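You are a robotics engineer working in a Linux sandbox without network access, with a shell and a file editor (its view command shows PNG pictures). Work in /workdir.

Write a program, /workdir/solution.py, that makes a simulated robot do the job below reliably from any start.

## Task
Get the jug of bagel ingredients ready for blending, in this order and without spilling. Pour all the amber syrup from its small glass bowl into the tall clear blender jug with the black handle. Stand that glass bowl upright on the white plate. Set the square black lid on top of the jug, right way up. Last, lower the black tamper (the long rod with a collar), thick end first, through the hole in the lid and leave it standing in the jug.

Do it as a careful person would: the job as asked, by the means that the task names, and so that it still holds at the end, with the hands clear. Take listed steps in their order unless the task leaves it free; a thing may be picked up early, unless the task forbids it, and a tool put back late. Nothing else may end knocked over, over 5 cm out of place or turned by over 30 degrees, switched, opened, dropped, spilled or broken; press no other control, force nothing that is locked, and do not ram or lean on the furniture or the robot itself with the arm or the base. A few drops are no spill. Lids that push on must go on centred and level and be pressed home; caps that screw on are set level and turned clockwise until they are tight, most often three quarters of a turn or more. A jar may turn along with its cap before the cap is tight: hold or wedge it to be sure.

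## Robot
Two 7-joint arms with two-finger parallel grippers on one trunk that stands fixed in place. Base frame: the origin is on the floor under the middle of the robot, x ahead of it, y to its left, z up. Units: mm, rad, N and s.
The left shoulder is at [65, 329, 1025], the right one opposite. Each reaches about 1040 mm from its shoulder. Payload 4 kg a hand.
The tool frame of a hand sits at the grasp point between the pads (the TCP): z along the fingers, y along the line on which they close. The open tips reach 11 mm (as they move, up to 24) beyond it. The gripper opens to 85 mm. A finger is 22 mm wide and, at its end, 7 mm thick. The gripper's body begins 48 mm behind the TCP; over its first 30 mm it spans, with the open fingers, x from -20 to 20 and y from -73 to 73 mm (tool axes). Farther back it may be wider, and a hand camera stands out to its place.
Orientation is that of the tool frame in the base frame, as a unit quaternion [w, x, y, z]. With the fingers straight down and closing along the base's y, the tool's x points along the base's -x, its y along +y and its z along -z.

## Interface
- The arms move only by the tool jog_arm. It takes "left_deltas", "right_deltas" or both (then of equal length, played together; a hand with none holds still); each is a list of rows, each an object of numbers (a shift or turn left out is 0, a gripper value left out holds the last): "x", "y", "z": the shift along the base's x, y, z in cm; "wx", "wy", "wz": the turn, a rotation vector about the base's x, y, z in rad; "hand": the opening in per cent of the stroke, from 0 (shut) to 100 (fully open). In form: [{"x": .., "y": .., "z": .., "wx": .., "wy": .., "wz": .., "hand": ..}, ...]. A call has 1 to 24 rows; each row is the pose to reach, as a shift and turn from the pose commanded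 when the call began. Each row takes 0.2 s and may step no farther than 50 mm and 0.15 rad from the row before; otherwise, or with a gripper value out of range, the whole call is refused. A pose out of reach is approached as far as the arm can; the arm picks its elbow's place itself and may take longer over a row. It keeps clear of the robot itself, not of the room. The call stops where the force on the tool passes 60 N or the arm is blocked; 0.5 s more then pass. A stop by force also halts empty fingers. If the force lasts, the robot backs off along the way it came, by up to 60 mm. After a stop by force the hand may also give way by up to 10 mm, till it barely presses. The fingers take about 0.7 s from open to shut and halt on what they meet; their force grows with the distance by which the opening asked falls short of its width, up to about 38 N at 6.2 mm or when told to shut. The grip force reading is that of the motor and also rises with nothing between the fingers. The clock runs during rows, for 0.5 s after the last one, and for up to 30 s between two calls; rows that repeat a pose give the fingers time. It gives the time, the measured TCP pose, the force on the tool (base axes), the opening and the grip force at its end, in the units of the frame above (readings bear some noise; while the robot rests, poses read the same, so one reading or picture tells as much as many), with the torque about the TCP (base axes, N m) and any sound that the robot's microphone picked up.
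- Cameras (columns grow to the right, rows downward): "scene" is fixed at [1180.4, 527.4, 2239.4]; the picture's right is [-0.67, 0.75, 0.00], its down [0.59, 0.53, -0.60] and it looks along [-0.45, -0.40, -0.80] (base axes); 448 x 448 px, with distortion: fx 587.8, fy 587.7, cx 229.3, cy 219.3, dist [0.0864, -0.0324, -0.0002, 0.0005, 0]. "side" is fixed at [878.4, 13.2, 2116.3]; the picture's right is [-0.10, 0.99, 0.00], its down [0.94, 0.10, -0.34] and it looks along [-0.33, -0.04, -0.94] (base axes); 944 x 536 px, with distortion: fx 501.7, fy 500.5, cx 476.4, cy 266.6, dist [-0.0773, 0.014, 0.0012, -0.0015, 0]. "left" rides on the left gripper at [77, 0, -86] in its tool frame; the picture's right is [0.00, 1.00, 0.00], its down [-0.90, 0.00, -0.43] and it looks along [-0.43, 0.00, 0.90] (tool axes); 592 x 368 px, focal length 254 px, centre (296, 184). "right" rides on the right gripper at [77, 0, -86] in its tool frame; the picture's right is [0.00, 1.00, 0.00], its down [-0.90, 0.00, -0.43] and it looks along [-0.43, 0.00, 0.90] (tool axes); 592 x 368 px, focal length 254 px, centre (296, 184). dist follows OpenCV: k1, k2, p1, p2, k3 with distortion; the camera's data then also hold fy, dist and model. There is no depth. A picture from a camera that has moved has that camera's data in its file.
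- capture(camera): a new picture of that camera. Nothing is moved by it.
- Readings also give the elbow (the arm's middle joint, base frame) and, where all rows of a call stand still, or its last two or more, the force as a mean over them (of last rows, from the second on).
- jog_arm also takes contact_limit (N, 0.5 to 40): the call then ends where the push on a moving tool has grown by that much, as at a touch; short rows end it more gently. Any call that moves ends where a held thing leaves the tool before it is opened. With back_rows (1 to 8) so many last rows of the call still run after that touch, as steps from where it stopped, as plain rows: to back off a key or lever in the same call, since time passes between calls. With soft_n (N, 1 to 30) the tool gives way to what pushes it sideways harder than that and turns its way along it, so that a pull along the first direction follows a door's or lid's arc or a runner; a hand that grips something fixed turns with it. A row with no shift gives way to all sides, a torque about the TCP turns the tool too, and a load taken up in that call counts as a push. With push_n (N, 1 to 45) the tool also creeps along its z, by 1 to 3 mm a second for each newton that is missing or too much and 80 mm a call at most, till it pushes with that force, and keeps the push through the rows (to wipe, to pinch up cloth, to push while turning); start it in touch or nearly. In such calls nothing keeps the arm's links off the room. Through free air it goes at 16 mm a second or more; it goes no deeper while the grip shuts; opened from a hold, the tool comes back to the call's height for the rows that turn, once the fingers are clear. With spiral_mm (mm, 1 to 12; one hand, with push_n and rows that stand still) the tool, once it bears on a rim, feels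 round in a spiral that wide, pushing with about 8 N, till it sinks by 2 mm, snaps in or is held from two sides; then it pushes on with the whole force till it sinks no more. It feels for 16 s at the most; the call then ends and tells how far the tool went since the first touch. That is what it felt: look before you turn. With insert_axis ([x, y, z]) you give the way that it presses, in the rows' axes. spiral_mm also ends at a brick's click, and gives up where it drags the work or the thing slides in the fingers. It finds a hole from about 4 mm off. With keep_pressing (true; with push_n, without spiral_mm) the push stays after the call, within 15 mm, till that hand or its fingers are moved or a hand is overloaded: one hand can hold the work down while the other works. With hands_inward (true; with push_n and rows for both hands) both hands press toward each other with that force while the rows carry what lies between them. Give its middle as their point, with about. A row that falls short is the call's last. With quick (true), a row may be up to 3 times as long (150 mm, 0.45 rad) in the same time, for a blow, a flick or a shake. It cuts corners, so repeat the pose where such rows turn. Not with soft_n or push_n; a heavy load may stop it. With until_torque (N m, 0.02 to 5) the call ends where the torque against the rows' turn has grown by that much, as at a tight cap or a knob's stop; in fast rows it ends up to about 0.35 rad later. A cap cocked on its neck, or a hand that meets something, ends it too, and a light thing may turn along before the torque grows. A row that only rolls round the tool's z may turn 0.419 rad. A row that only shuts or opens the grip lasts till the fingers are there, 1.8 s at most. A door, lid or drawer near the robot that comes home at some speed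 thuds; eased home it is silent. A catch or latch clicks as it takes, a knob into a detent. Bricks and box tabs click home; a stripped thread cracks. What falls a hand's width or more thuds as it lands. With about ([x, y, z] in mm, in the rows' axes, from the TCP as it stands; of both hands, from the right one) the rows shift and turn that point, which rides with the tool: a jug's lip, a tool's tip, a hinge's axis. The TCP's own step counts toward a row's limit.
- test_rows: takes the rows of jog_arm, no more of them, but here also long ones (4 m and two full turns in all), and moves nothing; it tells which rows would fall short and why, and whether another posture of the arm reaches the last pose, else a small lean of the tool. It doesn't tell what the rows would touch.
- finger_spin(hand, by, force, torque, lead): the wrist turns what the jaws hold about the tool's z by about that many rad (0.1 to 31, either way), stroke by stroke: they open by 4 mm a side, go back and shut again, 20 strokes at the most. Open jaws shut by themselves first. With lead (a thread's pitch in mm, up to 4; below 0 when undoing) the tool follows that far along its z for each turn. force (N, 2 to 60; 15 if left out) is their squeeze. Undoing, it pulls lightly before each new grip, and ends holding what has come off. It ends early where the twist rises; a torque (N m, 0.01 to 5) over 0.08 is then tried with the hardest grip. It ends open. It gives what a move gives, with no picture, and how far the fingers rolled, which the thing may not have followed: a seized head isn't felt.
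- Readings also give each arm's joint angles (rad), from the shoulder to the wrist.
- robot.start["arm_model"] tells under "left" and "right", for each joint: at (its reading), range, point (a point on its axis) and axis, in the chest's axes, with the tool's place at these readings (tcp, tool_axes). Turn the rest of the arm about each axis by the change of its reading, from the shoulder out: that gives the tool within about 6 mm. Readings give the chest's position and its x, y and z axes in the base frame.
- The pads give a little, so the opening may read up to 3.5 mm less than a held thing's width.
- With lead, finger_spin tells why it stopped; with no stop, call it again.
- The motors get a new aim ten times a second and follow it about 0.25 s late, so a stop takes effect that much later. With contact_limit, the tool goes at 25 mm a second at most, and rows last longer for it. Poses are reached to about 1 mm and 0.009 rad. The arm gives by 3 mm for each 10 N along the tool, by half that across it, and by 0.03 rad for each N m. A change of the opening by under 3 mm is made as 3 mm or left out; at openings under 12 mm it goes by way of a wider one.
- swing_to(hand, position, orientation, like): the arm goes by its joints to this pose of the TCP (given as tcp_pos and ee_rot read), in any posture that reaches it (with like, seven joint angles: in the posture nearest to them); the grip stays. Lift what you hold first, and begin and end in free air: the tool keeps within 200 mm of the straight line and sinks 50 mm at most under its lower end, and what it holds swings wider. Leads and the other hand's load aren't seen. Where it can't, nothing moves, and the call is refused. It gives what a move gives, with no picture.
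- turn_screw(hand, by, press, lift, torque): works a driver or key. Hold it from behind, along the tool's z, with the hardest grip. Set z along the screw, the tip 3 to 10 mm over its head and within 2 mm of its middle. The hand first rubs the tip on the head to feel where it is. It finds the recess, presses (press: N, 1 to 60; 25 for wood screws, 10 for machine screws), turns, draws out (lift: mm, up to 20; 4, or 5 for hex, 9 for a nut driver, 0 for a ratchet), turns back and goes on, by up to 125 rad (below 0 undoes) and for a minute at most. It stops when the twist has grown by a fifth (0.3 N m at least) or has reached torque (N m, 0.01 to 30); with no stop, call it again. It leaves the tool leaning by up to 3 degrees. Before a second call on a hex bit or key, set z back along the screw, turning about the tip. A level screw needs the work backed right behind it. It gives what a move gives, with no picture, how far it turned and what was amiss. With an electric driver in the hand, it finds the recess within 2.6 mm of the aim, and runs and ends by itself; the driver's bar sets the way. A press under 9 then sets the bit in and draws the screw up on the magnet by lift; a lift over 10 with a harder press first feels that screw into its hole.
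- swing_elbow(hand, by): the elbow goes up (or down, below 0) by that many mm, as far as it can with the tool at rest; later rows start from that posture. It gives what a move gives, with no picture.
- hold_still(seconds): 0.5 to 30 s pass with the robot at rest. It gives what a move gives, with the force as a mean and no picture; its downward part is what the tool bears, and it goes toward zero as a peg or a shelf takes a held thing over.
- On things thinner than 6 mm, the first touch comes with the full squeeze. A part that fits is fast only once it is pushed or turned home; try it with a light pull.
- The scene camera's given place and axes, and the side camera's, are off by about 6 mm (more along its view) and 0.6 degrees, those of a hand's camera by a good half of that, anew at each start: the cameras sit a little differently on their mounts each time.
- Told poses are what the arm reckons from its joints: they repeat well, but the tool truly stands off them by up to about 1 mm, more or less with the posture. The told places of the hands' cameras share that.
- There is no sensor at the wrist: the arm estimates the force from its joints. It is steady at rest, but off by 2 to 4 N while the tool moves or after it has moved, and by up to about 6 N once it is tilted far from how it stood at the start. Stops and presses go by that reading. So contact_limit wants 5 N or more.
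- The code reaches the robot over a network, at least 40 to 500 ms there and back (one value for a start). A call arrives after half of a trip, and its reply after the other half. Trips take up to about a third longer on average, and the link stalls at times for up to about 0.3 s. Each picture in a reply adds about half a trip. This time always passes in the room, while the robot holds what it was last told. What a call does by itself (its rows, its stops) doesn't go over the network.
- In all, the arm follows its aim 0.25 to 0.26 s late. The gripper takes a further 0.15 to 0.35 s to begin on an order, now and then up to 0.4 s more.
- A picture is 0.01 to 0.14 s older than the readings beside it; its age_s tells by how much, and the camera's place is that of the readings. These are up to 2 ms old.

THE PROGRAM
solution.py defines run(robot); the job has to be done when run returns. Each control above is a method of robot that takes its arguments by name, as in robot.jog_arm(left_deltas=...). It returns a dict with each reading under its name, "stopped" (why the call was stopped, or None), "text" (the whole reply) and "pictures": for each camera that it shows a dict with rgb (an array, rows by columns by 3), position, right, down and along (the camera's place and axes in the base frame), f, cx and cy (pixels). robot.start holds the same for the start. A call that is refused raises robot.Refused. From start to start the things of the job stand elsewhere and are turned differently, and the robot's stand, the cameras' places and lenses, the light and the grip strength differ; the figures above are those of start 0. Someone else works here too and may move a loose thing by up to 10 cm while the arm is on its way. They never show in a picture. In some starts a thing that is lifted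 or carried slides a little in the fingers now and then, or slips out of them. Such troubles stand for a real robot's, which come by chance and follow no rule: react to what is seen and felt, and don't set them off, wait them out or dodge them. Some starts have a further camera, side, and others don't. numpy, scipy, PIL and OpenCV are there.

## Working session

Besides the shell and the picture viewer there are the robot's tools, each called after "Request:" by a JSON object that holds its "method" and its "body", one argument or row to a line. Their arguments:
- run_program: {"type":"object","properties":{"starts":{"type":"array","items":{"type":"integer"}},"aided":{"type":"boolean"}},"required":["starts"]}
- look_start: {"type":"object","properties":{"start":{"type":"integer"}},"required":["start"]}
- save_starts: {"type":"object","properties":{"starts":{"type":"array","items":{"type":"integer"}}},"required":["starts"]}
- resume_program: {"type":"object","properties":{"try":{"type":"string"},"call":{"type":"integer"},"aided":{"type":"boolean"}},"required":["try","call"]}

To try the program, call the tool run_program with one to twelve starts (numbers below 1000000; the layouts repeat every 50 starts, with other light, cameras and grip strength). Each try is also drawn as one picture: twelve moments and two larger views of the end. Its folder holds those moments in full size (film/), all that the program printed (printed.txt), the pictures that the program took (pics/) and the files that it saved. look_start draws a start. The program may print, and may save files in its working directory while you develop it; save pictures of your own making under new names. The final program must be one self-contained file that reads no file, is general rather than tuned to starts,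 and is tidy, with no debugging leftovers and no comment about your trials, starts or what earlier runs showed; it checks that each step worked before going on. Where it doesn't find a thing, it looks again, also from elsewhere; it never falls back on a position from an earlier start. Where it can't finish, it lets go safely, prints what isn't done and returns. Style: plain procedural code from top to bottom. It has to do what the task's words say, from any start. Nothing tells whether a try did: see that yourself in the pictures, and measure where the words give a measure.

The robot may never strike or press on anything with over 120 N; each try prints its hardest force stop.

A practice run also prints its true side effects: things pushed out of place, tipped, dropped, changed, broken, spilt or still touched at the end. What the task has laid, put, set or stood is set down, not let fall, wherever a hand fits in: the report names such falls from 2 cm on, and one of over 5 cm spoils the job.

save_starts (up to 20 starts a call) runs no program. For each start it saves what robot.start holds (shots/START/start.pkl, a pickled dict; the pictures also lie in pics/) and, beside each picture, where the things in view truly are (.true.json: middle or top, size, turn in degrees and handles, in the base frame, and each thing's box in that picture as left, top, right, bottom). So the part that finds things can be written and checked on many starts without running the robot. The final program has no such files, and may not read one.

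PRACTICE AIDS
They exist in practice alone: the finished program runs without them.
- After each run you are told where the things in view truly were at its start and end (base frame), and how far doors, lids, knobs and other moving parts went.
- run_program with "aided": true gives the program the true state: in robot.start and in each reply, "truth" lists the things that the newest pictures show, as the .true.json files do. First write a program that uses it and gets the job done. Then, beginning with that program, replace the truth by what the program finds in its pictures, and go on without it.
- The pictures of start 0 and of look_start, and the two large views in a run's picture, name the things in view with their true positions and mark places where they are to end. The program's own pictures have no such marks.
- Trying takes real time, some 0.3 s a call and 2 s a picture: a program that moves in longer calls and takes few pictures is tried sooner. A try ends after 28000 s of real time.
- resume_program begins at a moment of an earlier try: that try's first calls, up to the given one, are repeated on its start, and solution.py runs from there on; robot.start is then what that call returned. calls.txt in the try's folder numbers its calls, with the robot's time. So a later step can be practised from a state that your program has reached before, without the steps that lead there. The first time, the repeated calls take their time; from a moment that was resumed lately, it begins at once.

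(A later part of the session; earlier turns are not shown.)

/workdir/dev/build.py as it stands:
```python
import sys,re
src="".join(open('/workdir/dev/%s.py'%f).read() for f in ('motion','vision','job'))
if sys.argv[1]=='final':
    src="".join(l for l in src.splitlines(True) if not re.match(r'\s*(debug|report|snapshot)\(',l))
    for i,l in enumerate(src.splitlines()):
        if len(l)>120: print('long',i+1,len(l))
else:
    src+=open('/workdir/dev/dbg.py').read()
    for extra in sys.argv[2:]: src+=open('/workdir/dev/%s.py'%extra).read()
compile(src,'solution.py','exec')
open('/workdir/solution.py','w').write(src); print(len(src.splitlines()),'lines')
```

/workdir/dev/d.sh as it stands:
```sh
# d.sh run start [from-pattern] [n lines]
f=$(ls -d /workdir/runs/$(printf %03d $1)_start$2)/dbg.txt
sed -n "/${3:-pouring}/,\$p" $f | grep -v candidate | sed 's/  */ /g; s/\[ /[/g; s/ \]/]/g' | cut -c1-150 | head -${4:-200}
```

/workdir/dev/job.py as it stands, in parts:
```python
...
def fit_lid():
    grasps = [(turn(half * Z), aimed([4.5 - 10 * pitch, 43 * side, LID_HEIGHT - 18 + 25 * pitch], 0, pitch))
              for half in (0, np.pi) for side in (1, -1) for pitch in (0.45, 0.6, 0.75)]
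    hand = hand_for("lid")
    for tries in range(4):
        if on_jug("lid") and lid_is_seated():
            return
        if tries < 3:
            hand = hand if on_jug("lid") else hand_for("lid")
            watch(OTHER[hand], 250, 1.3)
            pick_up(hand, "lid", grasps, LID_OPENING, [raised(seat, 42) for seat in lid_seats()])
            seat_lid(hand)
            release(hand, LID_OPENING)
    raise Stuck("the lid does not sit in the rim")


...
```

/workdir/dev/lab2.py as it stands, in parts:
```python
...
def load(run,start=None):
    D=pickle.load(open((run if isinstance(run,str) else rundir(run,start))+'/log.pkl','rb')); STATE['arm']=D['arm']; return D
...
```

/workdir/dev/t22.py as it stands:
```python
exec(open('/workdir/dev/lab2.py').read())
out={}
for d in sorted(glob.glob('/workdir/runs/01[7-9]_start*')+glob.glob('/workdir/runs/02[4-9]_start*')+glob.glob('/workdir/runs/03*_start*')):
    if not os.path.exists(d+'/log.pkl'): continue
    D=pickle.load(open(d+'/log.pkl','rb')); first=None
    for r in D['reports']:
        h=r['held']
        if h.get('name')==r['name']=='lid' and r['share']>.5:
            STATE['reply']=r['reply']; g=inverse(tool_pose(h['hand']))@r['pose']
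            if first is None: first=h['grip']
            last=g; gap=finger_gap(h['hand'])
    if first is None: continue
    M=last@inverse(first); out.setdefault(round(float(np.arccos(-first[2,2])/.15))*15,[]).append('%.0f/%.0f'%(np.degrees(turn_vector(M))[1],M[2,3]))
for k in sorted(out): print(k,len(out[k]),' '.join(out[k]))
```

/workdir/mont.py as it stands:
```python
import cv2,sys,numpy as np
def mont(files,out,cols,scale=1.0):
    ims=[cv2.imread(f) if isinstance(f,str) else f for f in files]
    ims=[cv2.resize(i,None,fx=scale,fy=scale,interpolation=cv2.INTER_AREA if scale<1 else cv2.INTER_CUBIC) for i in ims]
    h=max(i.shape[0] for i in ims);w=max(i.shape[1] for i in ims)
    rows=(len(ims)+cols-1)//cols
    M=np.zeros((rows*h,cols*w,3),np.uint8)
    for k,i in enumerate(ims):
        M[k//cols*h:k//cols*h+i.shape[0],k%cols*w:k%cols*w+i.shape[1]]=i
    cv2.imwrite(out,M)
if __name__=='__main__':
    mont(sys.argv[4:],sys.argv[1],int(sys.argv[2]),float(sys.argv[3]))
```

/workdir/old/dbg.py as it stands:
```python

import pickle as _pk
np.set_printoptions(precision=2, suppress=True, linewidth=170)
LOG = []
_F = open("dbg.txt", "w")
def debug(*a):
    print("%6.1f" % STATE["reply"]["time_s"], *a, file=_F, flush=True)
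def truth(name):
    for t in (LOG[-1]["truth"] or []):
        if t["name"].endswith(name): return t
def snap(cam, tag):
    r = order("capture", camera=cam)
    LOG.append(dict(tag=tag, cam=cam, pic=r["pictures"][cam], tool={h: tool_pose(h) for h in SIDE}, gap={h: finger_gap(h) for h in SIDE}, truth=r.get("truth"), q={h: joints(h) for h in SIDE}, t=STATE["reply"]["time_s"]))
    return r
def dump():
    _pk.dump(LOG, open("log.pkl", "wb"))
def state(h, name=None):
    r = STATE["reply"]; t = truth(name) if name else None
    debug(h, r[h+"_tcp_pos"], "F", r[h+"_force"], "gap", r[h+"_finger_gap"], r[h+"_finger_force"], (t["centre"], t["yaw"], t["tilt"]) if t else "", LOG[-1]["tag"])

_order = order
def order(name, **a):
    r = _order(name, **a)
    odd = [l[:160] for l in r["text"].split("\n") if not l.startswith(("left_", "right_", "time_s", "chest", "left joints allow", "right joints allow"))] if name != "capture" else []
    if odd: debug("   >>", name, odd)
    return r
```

```bash
cd /workdir && bash dev/d.sh 29 117 "setting the lid" 34 | grep -v "short\|>>\|jug" | cut -c1-100; python dev/t22.py | cut -c1-330
```

```text
 169.6 #57 travel left 6 1.9 8 8 [536.91 182.32 1268.12]
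 173.1 #58 travel right 1 24.8 6 8 [590.66 -405.56 1065.03]
 177.4 #60 lid [622. -345. 942.] 0.98 [22] e[0.1 -0.4 0.] t0/0 y0.4
 179.7 #62 lid [622. -345. 942.] 0.98 [23] e[0.1 0.1 0.] t0/0 y0.2
 186.6 #65 gripped lid 26.8 28.7
 189.7 #67 lid [623. -344. 1000.] 0.99 [24] e[-0.7 -0.4 0.5] t0/1 y-0.2
 189.7 #68 travel right 3 13.2 1 4 [566.7 -25.33 1286.27]
 198.7 #72 lid [579. -68. 1250.] 0.98 [26, 27] e[-0. -0.1 0.7] t6/6 y-0.9
 198.7 #72 off [5.67 -0.51 33.84] [-1.38 -5.47 0.67]
 201.9 #75 lid [577. -68. 1238.] 0.98 [28, 29] e[0.6 -0.4 1.2] t1/2 y-0.7
 201.9 #75 off [-0.1 0.94 22.24] [0.73 0.14 0.01]
 208.4 #78 lowered 5.72 [2.4, 1.9, -1.2]
 212.0 #80 lowered 2.2 [1.5, 1.6, 0.1]
 215.1 #82 lowered 2.2 [2.0, 2.8, 0.4]
 217.2 #83 TRUE MOVE lid [576.0, -68.0, 1218.0] [579.0, -66.0, 1212.0] -168.0 3
 219.4 #86 lid [579. -67. 1212.] 0.95 [30, 31] e[-0.2 -1.1 -0.2] t3/3 y-0.3
 219.4 #86 lid seat [1.43 0.15 -4.2] [-2.26 1.73 0.38]
 219.4 #86 == lowering the tamper through the lid
 219.4 #86 travel left 6 0.4 6 8 [530.18 200.9 1304.81]
 222.1 #87 travel right 3 4.6 2 8 [746.76 -298.35 1044.12]
 226.5 #89 tamper [805. -207. 944.] 0.93 [32] e[0.2 -0. 0.] t83/83
 228.8 #91 tamper [805. -207. 944.] 0.95 [33] e[0. -0.3 0.] t83/83
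45 23 3/8 -2/8 0/-2 -1/1 -1/0 -1/-2 -0/-0 -0/-1 2/2 0/-0 -0/0 -1/-3 -1/2 -0/0 -1/2 -0/0 1/3 -0/-0 -0/-1 -0/1 0/2 -1/1 5/8
60 28 -0/-0 -0/-1 5/5 -0/-1 3/2 -0/-1 1/5 -1/-1 -0/-0 3/-1 0/-2 2/2 4/6 -0/2 0/-1 -0/-1 -0/-1 0/-1 -1/-3 0/-1 4/3 -1/2 6/5 -1/-2 -0/-1 1/1 -0/-0 2/2
75 24 0/-1 -0/1 -0/-0 -1/2 5/5 2/2 -0/-1 -1/-0 -1/-0 -0/-0 -1/1 0/-0 2/4 -1/-1 0/-2 1/2 -0/-1 3/4 -1/-1 -0/-1 1/2 -1/2 -0/-1 3/2
```

```bash
cd /workdir && python - <<'E'
exec(open('/workdir/dev/lab2.py').read())
ims=[]
for run,start,idx in ((26,82,(25,30)),(29,117,(23,24))):
    D=load(run,start)
    for i in idx:
        im=D['log'][i]['pic']['rgb'][60:368,120:472,::-1]; im=(255*(im/255.)**0.55).astype(np.uint8); ims.append(im)
mont(ims,'/workdir/v/a.png',2)
E
```

```text
(no output)
```

View /workdir/v/a.png

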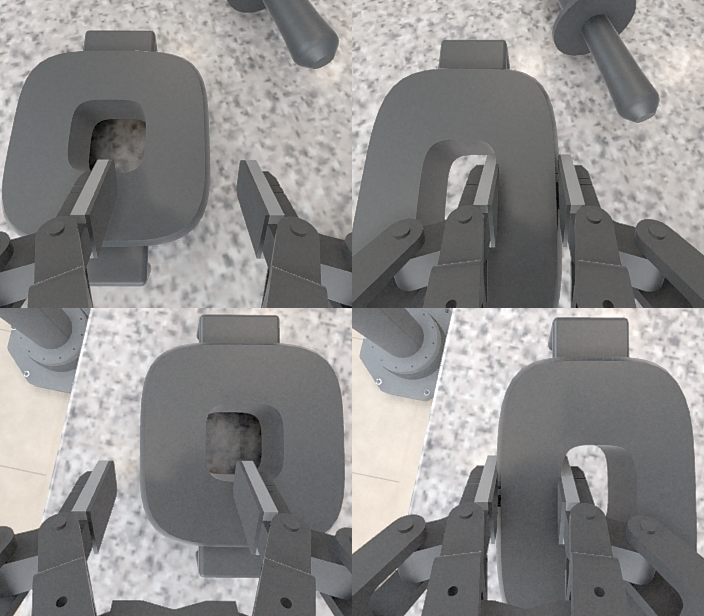

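```bash
cd /workdir && python - <<'E'
import json,numpy as np,glob
for f in sorted(glob.glob('/workdir/runs/028_start117/pics/*_right.json'))[8:22]:
    d=json.load(open(f)); d=d.get('camera',d) if isinstance(d.get('camera'),dict) else d
    a=np.array(d['along']); dn=np.array(d['down']); z=0.903*a-0.43*dn; print(f[-14:-11],np.arccos(-z[2]/np.linalg.norm(z)).round(2),round(d['position'][2]),end=' | ')
E
sed -i 's/LID_HEIGHT - 18 + 25 \* pitch\]/LID_HEIGHT - 20 + 22 * pitch]/' dev/job.py && python dev/build.py dev
```

```text
074 0.6 1176 | 077 0.6 1131 | 082 0.6 1144 | 095 0.75 1395 | 099 0.44 1178 | 101 0.45 1128 | 116 0.75 1395 | 120 0.45 1177 | 122 0.45 1128 | 128 0.45 1138 | 132 0.47 1395 | 135 0.41 1377 | 145 0.41 1436 | 149 0.61 1109 | 1443 lines
```

Request:
{"method": "run_program", "body": {
  "starts": [117,82,69,85],
  "aided": true
}}

```text
start 117: the program ran to its end; ended at 281 s after 118 calls; force stops 0; side effects: none; picture: runs/030_start117/film.png
truly, at the start (base frame, mm): glass syrup bowl middle [653.0, 185.0, 935.0], turned -156.0 degrees; blender jug middle [592.0, -47.0, 1055.0], turned -168.0 degrees; side plate middle [830.0, 170.0, 920.0], turned -90.0 degrees; blender lid middle [622.0, -345.0, 942.0], turned -79.0 degrees; blender tamper middle [805.0, -207.0, 944.0], turned -142.0 degrees
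truly, at the end (base frame, mm): glass syrup bowl middle [836.0, 160.0, 941.0], turned -146.0 degrees; blender jug middle [591.0, -48.0, 1055.0], turned -168.0 degrees; side plate middle [830.0, 170.0, 920.0], turned -90.0 degrees; blender lid middle [579.0, -66.0, 1212.0], turned -168.0 degrees; blender tamper middle [577.0, -68.0, 1201.0], turned -19.0 degrees
truly, parts that move: baking unit top drawer slides from 0 (shut) to 380 (open) mm: 0 at the start, 0 to 0 on the way, 0 at the end; kitchen scale tare button slides from 0 (shut) to 2 (open) mm: -0 at the start, -0 to -0 on the way, -0 at the end
Done.

start 82: the program ran to its end; ended at 244 s after 112 calls; force stops 0; side effects: none; picture: runs/030_start82/film.png
truly, at the start (base frame, mm): glass syrup bowl middle [652.0, 410.0, 935.0], turned 180.0 degrees; blender jug middle [598.0, 30.0, 1055.0], turned 7.0 degrees; side plate middle [880.0, 220.0, 920.0], turned -90.0 degrees; blender lid middle [691.0, -271.0, 942.0], turned 73.0 degrees; blender tamper middle [855.0, -157.0, 944.0], turned -142.0 degrees
truly, at the end (base frame, mm): glass syrup bowl middle [858.0, 226.0, 941.0], turned -176.0 degrees; blender jug middle [599.0, 30.0, 1055.0], turned 7.0 degrees; side plate middle [880.0, 220.0, 920.0], turned -90.0 degrees; blender lid middle [613.0, 48.0, 1212.0], turned 6.0 degrees; blender tamper middle [615.0, 48.0, 1201.0], turned 8.0 degrees
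truly, parts that move: baking unit top drawer slides from 0 (shut) to 380 (open) mm: 0 at the start, 0 to 0 on the way, 0 at the end; kitchen scale tare button slides from 0 (shut) to 2 (open) mm: -0 at the start, -0 to -0 on the way, -0 at the end
Done.

start 69: the program ran to its end; ended at 244 s after 111 calls; force stops 0; side effects: none; picture: runs/030_start69/film.png
truly, at the start (base frame, mm): glass syrup bowl middle [669.0, 197.0, 935.0], turned 102.0 degrees; blender jug middle [625.0, -73.0, 1055.0], turned -98.0 degrees; side plate middle [830.0, 170.0, 920.0], turned -90.0 degrees; blender lid middle [572.0, -318.0, 942.0], turned -40.0 degrees; blender tamper middle [805.0, -207.0, 944.0], turned -142.0 degrees
truly, at the end (base frame, mm): glass syrup bowl middle [830.0, 169.0, 941.0], turned 133.0 degrees; blender jug middle [625.0, -73.0, 1055.0], turned -98.0 degrees; side plate middle [830.0, 170.0, 920.0], turned -90.0 degrees; blender lid middle [638.0, -95.0, 1212.0], turned -9.0 degrees; blender tamper middle [638.0, -96.0, 1201.0], turned -23.0 degrees
truly, parts that move: baking unit top drawer slides from 0 (shut) to 380 (open) mm: 0 at the start, 0 to 0 on the way, 0 at the end; kitchen scale tare button slides from 0 (shut) to 2 (open) mm: -0 at the start, -0 to -0 on the way, -0 at the end
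Done.

start 85: the program ran to its end; ended at 249 s after 116 calls; force stops 0; side effects: none; picture: runs/030_start85/film.png
truly, at the start (base frame, mm): glass syrup bowl middle [554.0, 281.0, 935.0], turned 178.0 degrees; blender jug middle [526.0, -90.0, 1055.0], turned -79.0 degrees; side plate middle [780.0, 120.0, 920.0], turned -90.0 degrees; blender lid middle [539.0, -301.0, 942.0], turned -19.0 degrees; blender tamper middle [755.0, -257.0, 944.0], turned -142.0 degrees
truly, at the end (base frame, mm): glass syrup bowl middle [783.0, 114.0, 941.0], turned 162.0 degrees; blender jug middle [526.0, -90.0, 1055.0], turned -79.0 degrees; side plate middle [780.0, 120.0, 920.0], turned -90.0 degrees; blender lid middle [546.0, -107.0, 1211.0], turned 10.0 degrees; blender tamper middle [547.0, -107.0, 1201.0], turned -20.0 degrees
truly, parts that move: kitchen scale tare button slides from 0 (shut) to 2 (open) mm: -0 at the start, -0 to -0 on the way, -0 at the end
Done.
```

```bash
cd /workdir && python dev/an.py 30 | cut -c1-140; for s in 117 82 69 85; do echo "-- $s"; bash dev/d.sh 30 $s "setting the lid" 60 | sed '/lowering the tamper/,$d' | grep "gripped\|off\|lowered\|seat\|stopped\|1000\.\|1001\.\|999\." | cut -c1-85 | awk '{$1="";print}' | tr '\n' '|' | sed 's/>> jog_arm \[.stopped in row \([0-9]*\)[^|]*|[^|]*short[^|]*/stop\1/g'; echo; done
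```

```text
030_start69 ju 0.81/1.6 li 0.73/2.3 ta 0.77/3.4 bo 0.82/3.7 pl 0.95/1.5 7.3/43 25.5/43 28.3/43
030_start82 ju 0.81/1.0 li 0.80/1.0 ta 0.84/5.8 bo 0.95/3.8 pl 0.91/1.4 7.1/27 28.0/22 28.8/27
      199.5 #90 >> jog_arm ['right hand out of reach, approached as far as the arm can: row 3 (row 3: joint 4 at its end (1 is at the should
      199.5 #90 short right None [3.31 12.77 24.02]
      213.9 #97 off [-13.16 -0.41 38.96] [-0.04 3.01 -0.39]
030_start85 ju 0.81/1.0 li 0.84/1.7 ta 0.77/5.2 bo 0.95/4.8 pl 0.84/3.0 7.9/43 25.6/44 28.3/44
      218.7 #101 off [9.19 4.26 46.48] [0.9 -2.03 -0.11]
030_start117 ju 0.67/4.6 li 0.94/1.1 ta 0.76/3.6 bo 0.83/7.5 pl 0.99/1.9 7.6/32 27.2/26 28.8/32
-- 117
 #67 gripped lid 27.2 26.5| #74 off [0.83 0.38 41.97] [0.18 0.27 0.82]| #77 off [0.92 -0.21 22.71] [-0.12 0.13 0.47]| #79 stop14| #80 lowered 0.97 [2.8, 1.5, -0.2]| #84 lid seat [1.7 0.62 -4.79] [-1.86 2.12 0.33]|
-- 82
 #62 gripped lid 28.0 22.4| #69 off [0.25 0.09 41.4] [0.61 0.29 -0.32]| #72 off [-0.19 0.6 22.83] [-0.22 -0.31 0.15]| #74 stop15| #75 lowered 0.6 [0.0, -3.7, 1.4]| #79 lid seat [-0.21 -2.56 -3.11] [0.96 -1.3 -0.49]|
-- 69
 #60 gripped lid 25.5 43.8| #67 off [2.44 2.75 34.76] [0.49 -2.9 0.31]| #70 off [-0.32 -1.04 24.29] [-0.66 0.16 -0.07]| #72 stop15| #73 lowered 0.33 [0.4, 0.0, 2.2]| #77 lid seat [0.51 -0.72 -3.75] [1.48 -1.68 0.4]|
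-- 85
 #67 gripped lid 25.6 44.2| #69 lid [539. -301. 1001.] 1.00 [24] e[-1.4 -0.3 -0.2] t1/0 y0.2| #73 off [0.01 0.23 41.44] [-0.29 -0.77 -0.06]| #76 off [-0.84 -0.29 23.69] [-0.27 0.43 0.21]| #78 stop15| #79 lowered 1.24 [2.7, -3.9, 1.9]| #83 lid seat [-0.43 -2.54 -4.41] [2.03 -2.13 -0.71]|
```

```bash
cd /workdir && python dev/build.py final && cp solution.py old/final_v2.py
```

```text
1373 lines
```

Request:
{"method": "run_program", "body": {
  "starts": [126,127,129,130,131,132,133,134,135,136]
}}

```text
start 126: the program ran to its end; ended at 271 s after 114 calls; force stops 0; side effects: none; picture: runs/031_start126/film.png
truly, at the start (base frame, mm): glass syrup bowl middle [522.0, 259.0, 935.0], turned 155.0 degrees; blender jug middle [529.0, -135.0, 1055.0], turned -27.0 degrees; side plate middle [780.0, 120.0, 920.0], turned -90.0 degrees; blender lid middle [597.0, -442.0, 942.0], turned -90.0 degrees; blender tamper middle [755.0, -257.0, 944.0], turned -142.0 degrees
truly, at the end (base frame, mm): glass syrup bowl middle [780.0, 117.0, 941.0], turned 171.0 degrees; blender jug middle [529.0, -134.0, 1055.0], turned -25.0 degrees; side plate middle [780.0, 120.0, 920.0], turned -90.0 degrees; blender lid middle [555.0, -128.0, 1212.0], turned 64.0 degrees; blender tamper middle [555.0, -128.0, 1201.0], turned -5.0 degrees
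truly, parts that move: kitchen scale tare button slides from 0 (shut) to 2 (open) mm: -0 at the start, -0 to -0 on the way, -0 at the end
Done.

start 127: the program ran to its end; ended at 175 s after 67 calls; force stops 0; side effects: none; picture: runs/031_start127/film.png
truly, at the start (base frame, mm): glass syrup bowl middle [542.0, 367.0, 935.0], turned 63.0 degrees; blender jug middle [544.0, -33.0, 1055.0], turned 57.0 degrees; side plate middle [780.0, 220.0, 920.0], turned -90.0 degrees; blender lid middle [534.0, -336.0, 942.0], turned -131.0 degrees; blender tamper middle [755.0, -157.0, 944.0], turned -142.0 degrees
truly, at the end (base frame, mm): glass syrup bowl middle [781.0, 218.0, 941.0], turned 56.0 degrees; blender jug middle [544.0, -33.0, 1055.0], turned 57.0 degrees; side plate middle [780.0, 220.0, 920.0], turned -90.0 degrees; blender lid middle [534.0, -336.0, 942.0], turned -131.0 degrees; blender tamper middle [755.0, -157.0, 944.0], turned -142.0 degrees
truly, parts that move: kitchen scale tare button slides from 0 (shut) to 2 (open) mm: -0 at the start, -0 to -0 on the way, -0 at the end
Setback in standing the bowl on the plate: the left arm finds no clear way.
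Setback in standing the bowl on the plate: the left arm finds no clear way.
Setback in standing the bowl on the plate: the left arm finds no clear way.
Setback in standing the bowl on the plate: the left arm finds no clear way.
Setback in standing the bowl on the plate: the left arm finds no clear way.
Setback in standing the bowl on the plate: the left arm finds no clear way.
Not done: standing the bowl on the plate, setting the lid on the jug, lowering the tamper through the lid, drawing the hands well back.

start 129: the program ran to its end; ended at 245 s after 106 calls; force stops 0; side effects: none; picture: runs/031_start129/film.png
truly, at the start (base frame, mm): glass syrup bowl middle [720.0, 370.0, 935.0], turned 83.0 degrees; blender jug middle [547.0, -21.0, 1055.0], turned -95.0 degrees; side plate middle [830.0, 170.0, 920.0], turned -90.0 degrees; blender lid middle [588.0, -350.0, 942.0], turned 109.0 degrees; blender tamper middle [805.0, -207.0, 944.0], turned -142.0 degrees
truly, at the end (base frame, mm): glass syrup bowl middle [831.0, 168.0, 941.0], turned 55.0 degrees; blender jug middle [547.0, -21.0, 1055.0], turned -95.0 degrees; side plate middle [830.0, 170.0, 920.0], turned -90.0 degrees; blender lid middle [565.0, -38.0, 1212.0], turned 174.0 degrees; blender tamper middle [564.0, -41.0, 1202.0], turned -31.0 degrees
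truly, parts that move: baking unit top drawer slides from 0 (shut) to 380 (open) mm: 0 at the start, 0 to 0 on the way, 0 at the end; kitchen scale tare button slides from 0 (shut) to 2 (open) mm: -0 at the start, -0 to -0 on the way, -0 at the end
Done.

start 130: the program ran to its end; ended at 359 s after 164 calls; force stops 0; side effects: none; picture: runs/031_start130/film.png
truly, at the start (base frame, mm): glass syrup bowl middle [549.0, 104.0, 935.0], turned -148.0 degrees; blender jug middle [561.0, -126.0, 1055.0], turned 70.0 degrees; side plate middle [780.0, 120.0, 920.0], turned -90.0 degrees; blender lid middle [560.0, -345.0, 942.0], turned -4.0 degrees; blender tamper middle [755.0, -257.0, 944.0], turned -142.0 degrees
truly, at the end (base frame, mm): glass syrup bowl middle [780.0, 117.0, 941.0], turned -131.0 degrees; blender jug middle [561.0, -125.0, 1055.0], turned 71.0 degrees; side plate middle [780.0, 120.0, 920.0], turned -90.0 degrees; blender lid middle [551.0, -105.0, 1212.0], turned 70.0 degrees; blender tamper middle [550.0, -102.0, 1201.0], turned -24.0 degrees
truly, parts that move: kitchen scale tare button slides from 0 (shut) to 2 (open) mm: -0 at the start, -0 to -0 on the way, -0 at the end
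Done.

start 131: the program ran to its end; ended at 279 s after 135 calls; force stops 0; side effects: none; picture: runs/031_start131/film.png
truly, at the start (base frame, mm): glass syrup bowl middle [588.0, 121.0, 935.0], turned -1.0 degrees; blender jug middle [623.0, -27.0, 1055.0], turned 176.0 degrees; side plate middle [880.0, 220.0, 920.0], turned -90.0 degrees; blender lid middle [680.0, -308.0, 942.0], turned 54.0 degrees; blender tamper middle [855.0, -157.0, 944.0], turned -142.0 degrees
truly, at the end (base frame, mm): glass syrup bowl middle [881.0, 224.0, 941.0], turned 47.0 degrees; blender jug middle [623.0, -27.0, 1055.0], turned 177.0 degrees; side plate middle [880.0, 220.0, 920.0], turned -90.0 degrees; blender lid middle [603.0, -47.0, 1212.0], turned -4.0 degrees; blender tamper middle [604.0, -46.0, 1201.0], turned -36.0 degrees
truly, parts that move: baking unit top drawer slides from 0 (shut) to 380 (open) mm: 0 at the start, 0 to 0 on the way, 0 at the end; kitchen scale tare button slides from 0 (shut) to 2 (open) mm: -0 at the start, -0 to -0 on the way, -0 at the end; bowl cupboard drawer slides from 0 (shut) to 380 (open) mm: 0 at the start, 0 to 0 on the way, 0 at the end
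Setback in setting the lid on the jug: the lid slipped out of the fingers.
Done.

start 132: the program ran to its end; ended at 284 s after 111 calls; force stops 0; side effects: none; picture: runs/031_start132/film.png
truly, at the start (base frame, mm): glass syrup bowl middle [652.0, 410.0, 935.0], turned 180.0 degrees; blender jug middle [598.0, 30.0, 1055.0], turned 7.0 degrees; side plate middle [880.0, 220.0, 920.0], turned -90.0 degrees; blender lid middle [691.0, -271.0, 942.0], turned 73.0 degrees; blender tamper middle [855.0, -157.0, 944.0], turned -142.0 degrees
truly, at the end (base frame, mm): glass syrup bowl middle [882.0, 218.0, 941.0], turned -174.0 degrees; blender jug middle [600.0, 30.0, 1055.0], turned 8.0 degrees; side plate middle [880.0, 220.0, 920.0], turned -90.0 degrees; blender lid middle [614.0, 48.0, 1212.0], turned 7.0 degrees; blender tamper middle [614.0, 49.0, 1201.0], turned -27.0 degrees
truly, parts that move: baking unit top drawer slides from 0 (shut) to 380 (open) mm: 0 at the start, 0 to 0 on the way, 0 at the end; kitchen scale tare button slides from 0 (shut) to 2 (open) mm: -0 at the start, -0 to -0 on the way, -0 at the end
Done.

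start 133: the program ran to its end; ended at 250 s after 106 calls; force stops 0; side effects: none; picture: runs/031_start133/film.png
truly, at the start (base frame, mm): glass syrup bowl middle [709.0, 407.0, 935.0], turned 109.0 degrees; blender jug middle [580.0, -69.0, 1055.0], turned 166.0 degrees; side plate middle [830.0, 170.0, 920.0], turned -90.0 degrees; blender lid middle [646.0, -389.0, 942.0], turned -1.0 degrees; blender tamper middle [805.0, -207.0, 944.0], turned -142.0 degrees
truly, at the end (base frame, mm): glass syrup bowl middle [834.0, 168.0, 941.0], turned 120.0 degrees; blender jug middle [580.0, -69.0, 1055.0], turned 166.0 degrees; side plate middle [830.0, 170.0, 920.0], turned -90.0 degrees; blender lid middle [556.0, -85.0, 1212.0], turned -14.0 degrees; blender tamper middle [558.0, -83.0, 1201.0], turned -41.0 degrees
truly, parts that move: baking unit top drawer slides from 0 (shut) to 380 (open) mm: 0 at the start, 0 to 0 on the way, 0 at the end; kitchen scale tare button slides from 0 (shut) to 2 (open) mm: -0 at the start, -0 to -0 on the way, -0 at the end
Done.

start 134: the program ran to its end; ended at 280 s after 116 calls; force stops 0; side effects: none; picture: runs/031_start134/film.png
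truly, at the start (base frame, mm): glass syrup bowl middle [541.0, 355.0, 935.0], turned -75.0 degrees; blender jug middle [560.0, -141.0, 1055.0], turned 38.0 degrees; side plate middle [780.0, 120.0, 920.0], turned -90.0 degrees; blender lid middle [608.0, -405.0, 942.0], turned -94.0 degrees; blender tamper middle [755.0, -257.0, 944.0], turned -142.0 degrees
truly, at the end (base frame, mm): glass syrup bowl middle [781.0, 119.0, 941.0], turned -43.0 degrees; blender jug middle [561.0, -140.0, 1055.0], turned 39.0 degrees; side plate middle [780.0, 120.0, 920.0], turned -90.0 degrees; blender lid middle [564.0, -118.0, 1212.0], turned 38.0 degrees; blender tamper middle [565.0, -117.0, 1201.0], turned -21.0 degrees
truly, parts that move: baking unit top drawer slides from 0 (shut) to 380 (open) mm: 0 at the start, 0 to 0 on the way, 0 at the end; bowl cupboard drawer slides from 0 (shut) to 380 (open) mm: 0 at the start, 0 to 0 on the way, 0 at the end; kitchen scale tare button slides from 0 (shut) to 2 (open) mm: -0 at the start, -0 to -0 on the way, -0 at the end
Done.

start 135: the program ran to its end; ended at 244 s after 106 calls; force stops 0; side effects: none; picture: runs/031_start135/film.png
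truly, at the start (base frame, mm): glass syrup bowl middle [554.0, 281.0, 935.0], turned 178.0 degrees; blender jug middle [526.0, -90.0, 1055.0], turned -79.0 degrees; side plate middle [780.0, 120.0, 920.0], turned -90.0 degrees; blender lid middle [539.0, -301.0, 942.0], turned -19.0 degrees; blender tamper middle [755.0, -257.0, 944.0], turned -142.0 degrees
truly, at the end (base frame, mm): glass syrup bowl middle [781.0, 118.0, 941.0], turned 157.0 degrees; blender jug middle [526.0, -90.0, 1055.0], turned -79.0 degrees; side plate middle [780.0, 120.0, 920.0], turned -90.0 degrees; blender lid middle [546.0, -107.0, 1212.0], turned 10.0 degrees; blender tamper middle [547.0, -105.0, 1201.0], turned -5.0 degrees
truly, parts that move: baking unit top drawer slides from 0 (shut) to 380 (open) mm: 0 at the start, 0 to 0 on the way, 0 at the end; bowl cupboard drawer slides from 0 (shut) to 380 (open) mm: 0 at the start, 0 to 0 on the way, 0 at the end; kitchen scale tare button slides from 0 (shut) to 2 (open) mm: -0 at the start, -0 to -0 on the way, -0 at the end
Done.

start 136: the program ran to its end; ended at 228 s after 103 calls; force stops 0; side effects: none; picture: runs/031_start136/film.png
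truly, at the start (base frame, mm): glass syrup bowl middle [559.0, 298.0, 935.0], turned 50.0 degrees; blender jug middle [566.0, -50.0, 1055.0], turned -82.0 degrees; side plate middle [830.0, 170.0, 920.0], turned -90.0 degrees; blender lid middle [566.0, -270.0, 942.0], turned 54.0 degrees; blender tamper middle [805.0, -207.0, 944.0], turned -142.0 degrees
truly, at the end (base frame, mm): glass syrup bowl middle [833.0, 169.0, 941.0], turned 53.0 degrees; blender jug middle [566.0, -50.0, 1055.0], turned -81.0 degrees; side plate middle [830.0, 170.0, 920.0], turned -90.0 degrees; blender lid middle [585.0, -68.0, 1212.0], turned 8.0 degrees; blender tamper middle [586.0, -68.0, 1201.0], turned -23.0 degrees
truly, parts that move: baking unit top drawer slides from 0 (shut) to 380 (open) mm: 0 at the start, 0 to 0 on the way, 0 at the end; kitchen scale tare button slides from 0 (shut) to 2 (open) mm: -0 at the start, -0 to -0 on the way, -0 at the end
Done.
```

```bash
cd /workdir; ls runs | tail -12; cat runs/031_start127/printed.txt; cat runs/031_start127/calls.txt | cut -c1-220; ls runs/031_start127/pics
```

```text
030_start82
030_start85
031_start126
031_start127
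031_start129
031_start130
031_start131
031_start132
031_start133
031_start134
031_start135
031_start136
Setback in standing the bowl on the plate: the left arm finds no clear way.
Setback in standing the bowl on the plate: the left arm finds no clear way.
Setback in standing the bowl on the plate: the left arm finds no clear way.
Setback in standing the bowl on the plate: the left arm finds no clear way.
Setback in standing the bowl on the plate: the left arm finds no clear way.
Setback in standing the bowl on the plate: the left arm finds no clear way.
Not done: standing the bowl on the plate, setting the lid on the jug, lowering the tamper through the lid, drawing the hands well back.
1 0.2 s capture
2 4.3 s jog_arm
3 4.5 s capture
4 8.4 s jog_arm
5 8.7 s capture
6 11.1 s jog_arm
7 11.4 s capture
8 14.3 s capture
9 18.4 s jog_arm
10 18.7 s capture
11 22.5 s jog_arm
12 22.8 s capture
13 25.1 s jog_arm
14 25.4 s capture
15 46.2 s jog_arm
16 49.0 s jog_arm
17 49.2 s capture
18 51.2 s jog_arm
19 51.4 s capture
20 52.6 s jog_arm
21 55.8 s jog_arm
22 57.9 s jog_arm
23 60.1 s jog_arm
24 60.4 s capture
25 60.8 s capture
26 66.4 s jog_arm
27 71.2 s jog_arm
28 71.5 s capture
29 71.9 s capture
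30 74.7 s jog_arm
31 75.0 s capture
32 80.7 s jog_arm
33 86.4 s jog_arm
34 112.1 s hold_still
35 116.3 s jog_arm
36 120.5 s jog_arm
37 125.0 s jog_arm
38 128.4 s jog_arm
39 128.7 s capture
40 129.8 s capture
41 131.9 s jog_arm
42 132.2 s capture
43 134.1 s jog_arm
44 135.1 s jog_arm
45 138.2 s jog_arm
46 139.6 s hold_still
47 141.6 s jog_arm
48 143.9 s jog_arm
49 144.3 s capture
50 147.7 s jog_arm
51 150.9 s jog_arm
52 151.2 s capture
53 151.6 s capture
54 156.0 s jog_arm
55 156.3 s capture
56 158.3 s jog_arm
57 158.5 s capture
58 160.5 s jog_arm
59 163.2 s jog_arm
60 163.5 s capture
61 165.4 s jog_arm
62 165.7 s capture
63 171.1 s jog_arm
64 172.3 s jog_arm
65 172.6 s capture
66 173.0 s capture
67 174.9 s jog_arm
000_left.json
000_left.png
000_right.json
000_right.png
000_scene.json
000_scene.png
000_side.json
000_side.png
001_left.json
001_left.png
003_left.json
003_left.png
006_left.json
006_left.png
008_left.json
008_left.png
009_right.json
009_right.png
012_right.json
012_right.png
015_right.json
015_right.png
017_right.json
017_right.png
021_left.json
021_left.png
023_left.json
023_left.png
030_left.json
030_left.png
031_right.json
031_right.png
035_left.json
035_left.png
037_right.json
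037_right.png
039_right.json
039_right.png
052_left.json
052_left.png
053_left.json
053_left.png
055_left.json
055_left.png
063_left.json
063_left.png
067_left.json
067_left.png
068_right.json
068_right.png
071_left.json
071_left.png
073_left.json
073_left.png
076_left.json
076_left.png
079_left.json
079_left.png
082_left.json
082_left.png
083_right.json
083_right.png
```

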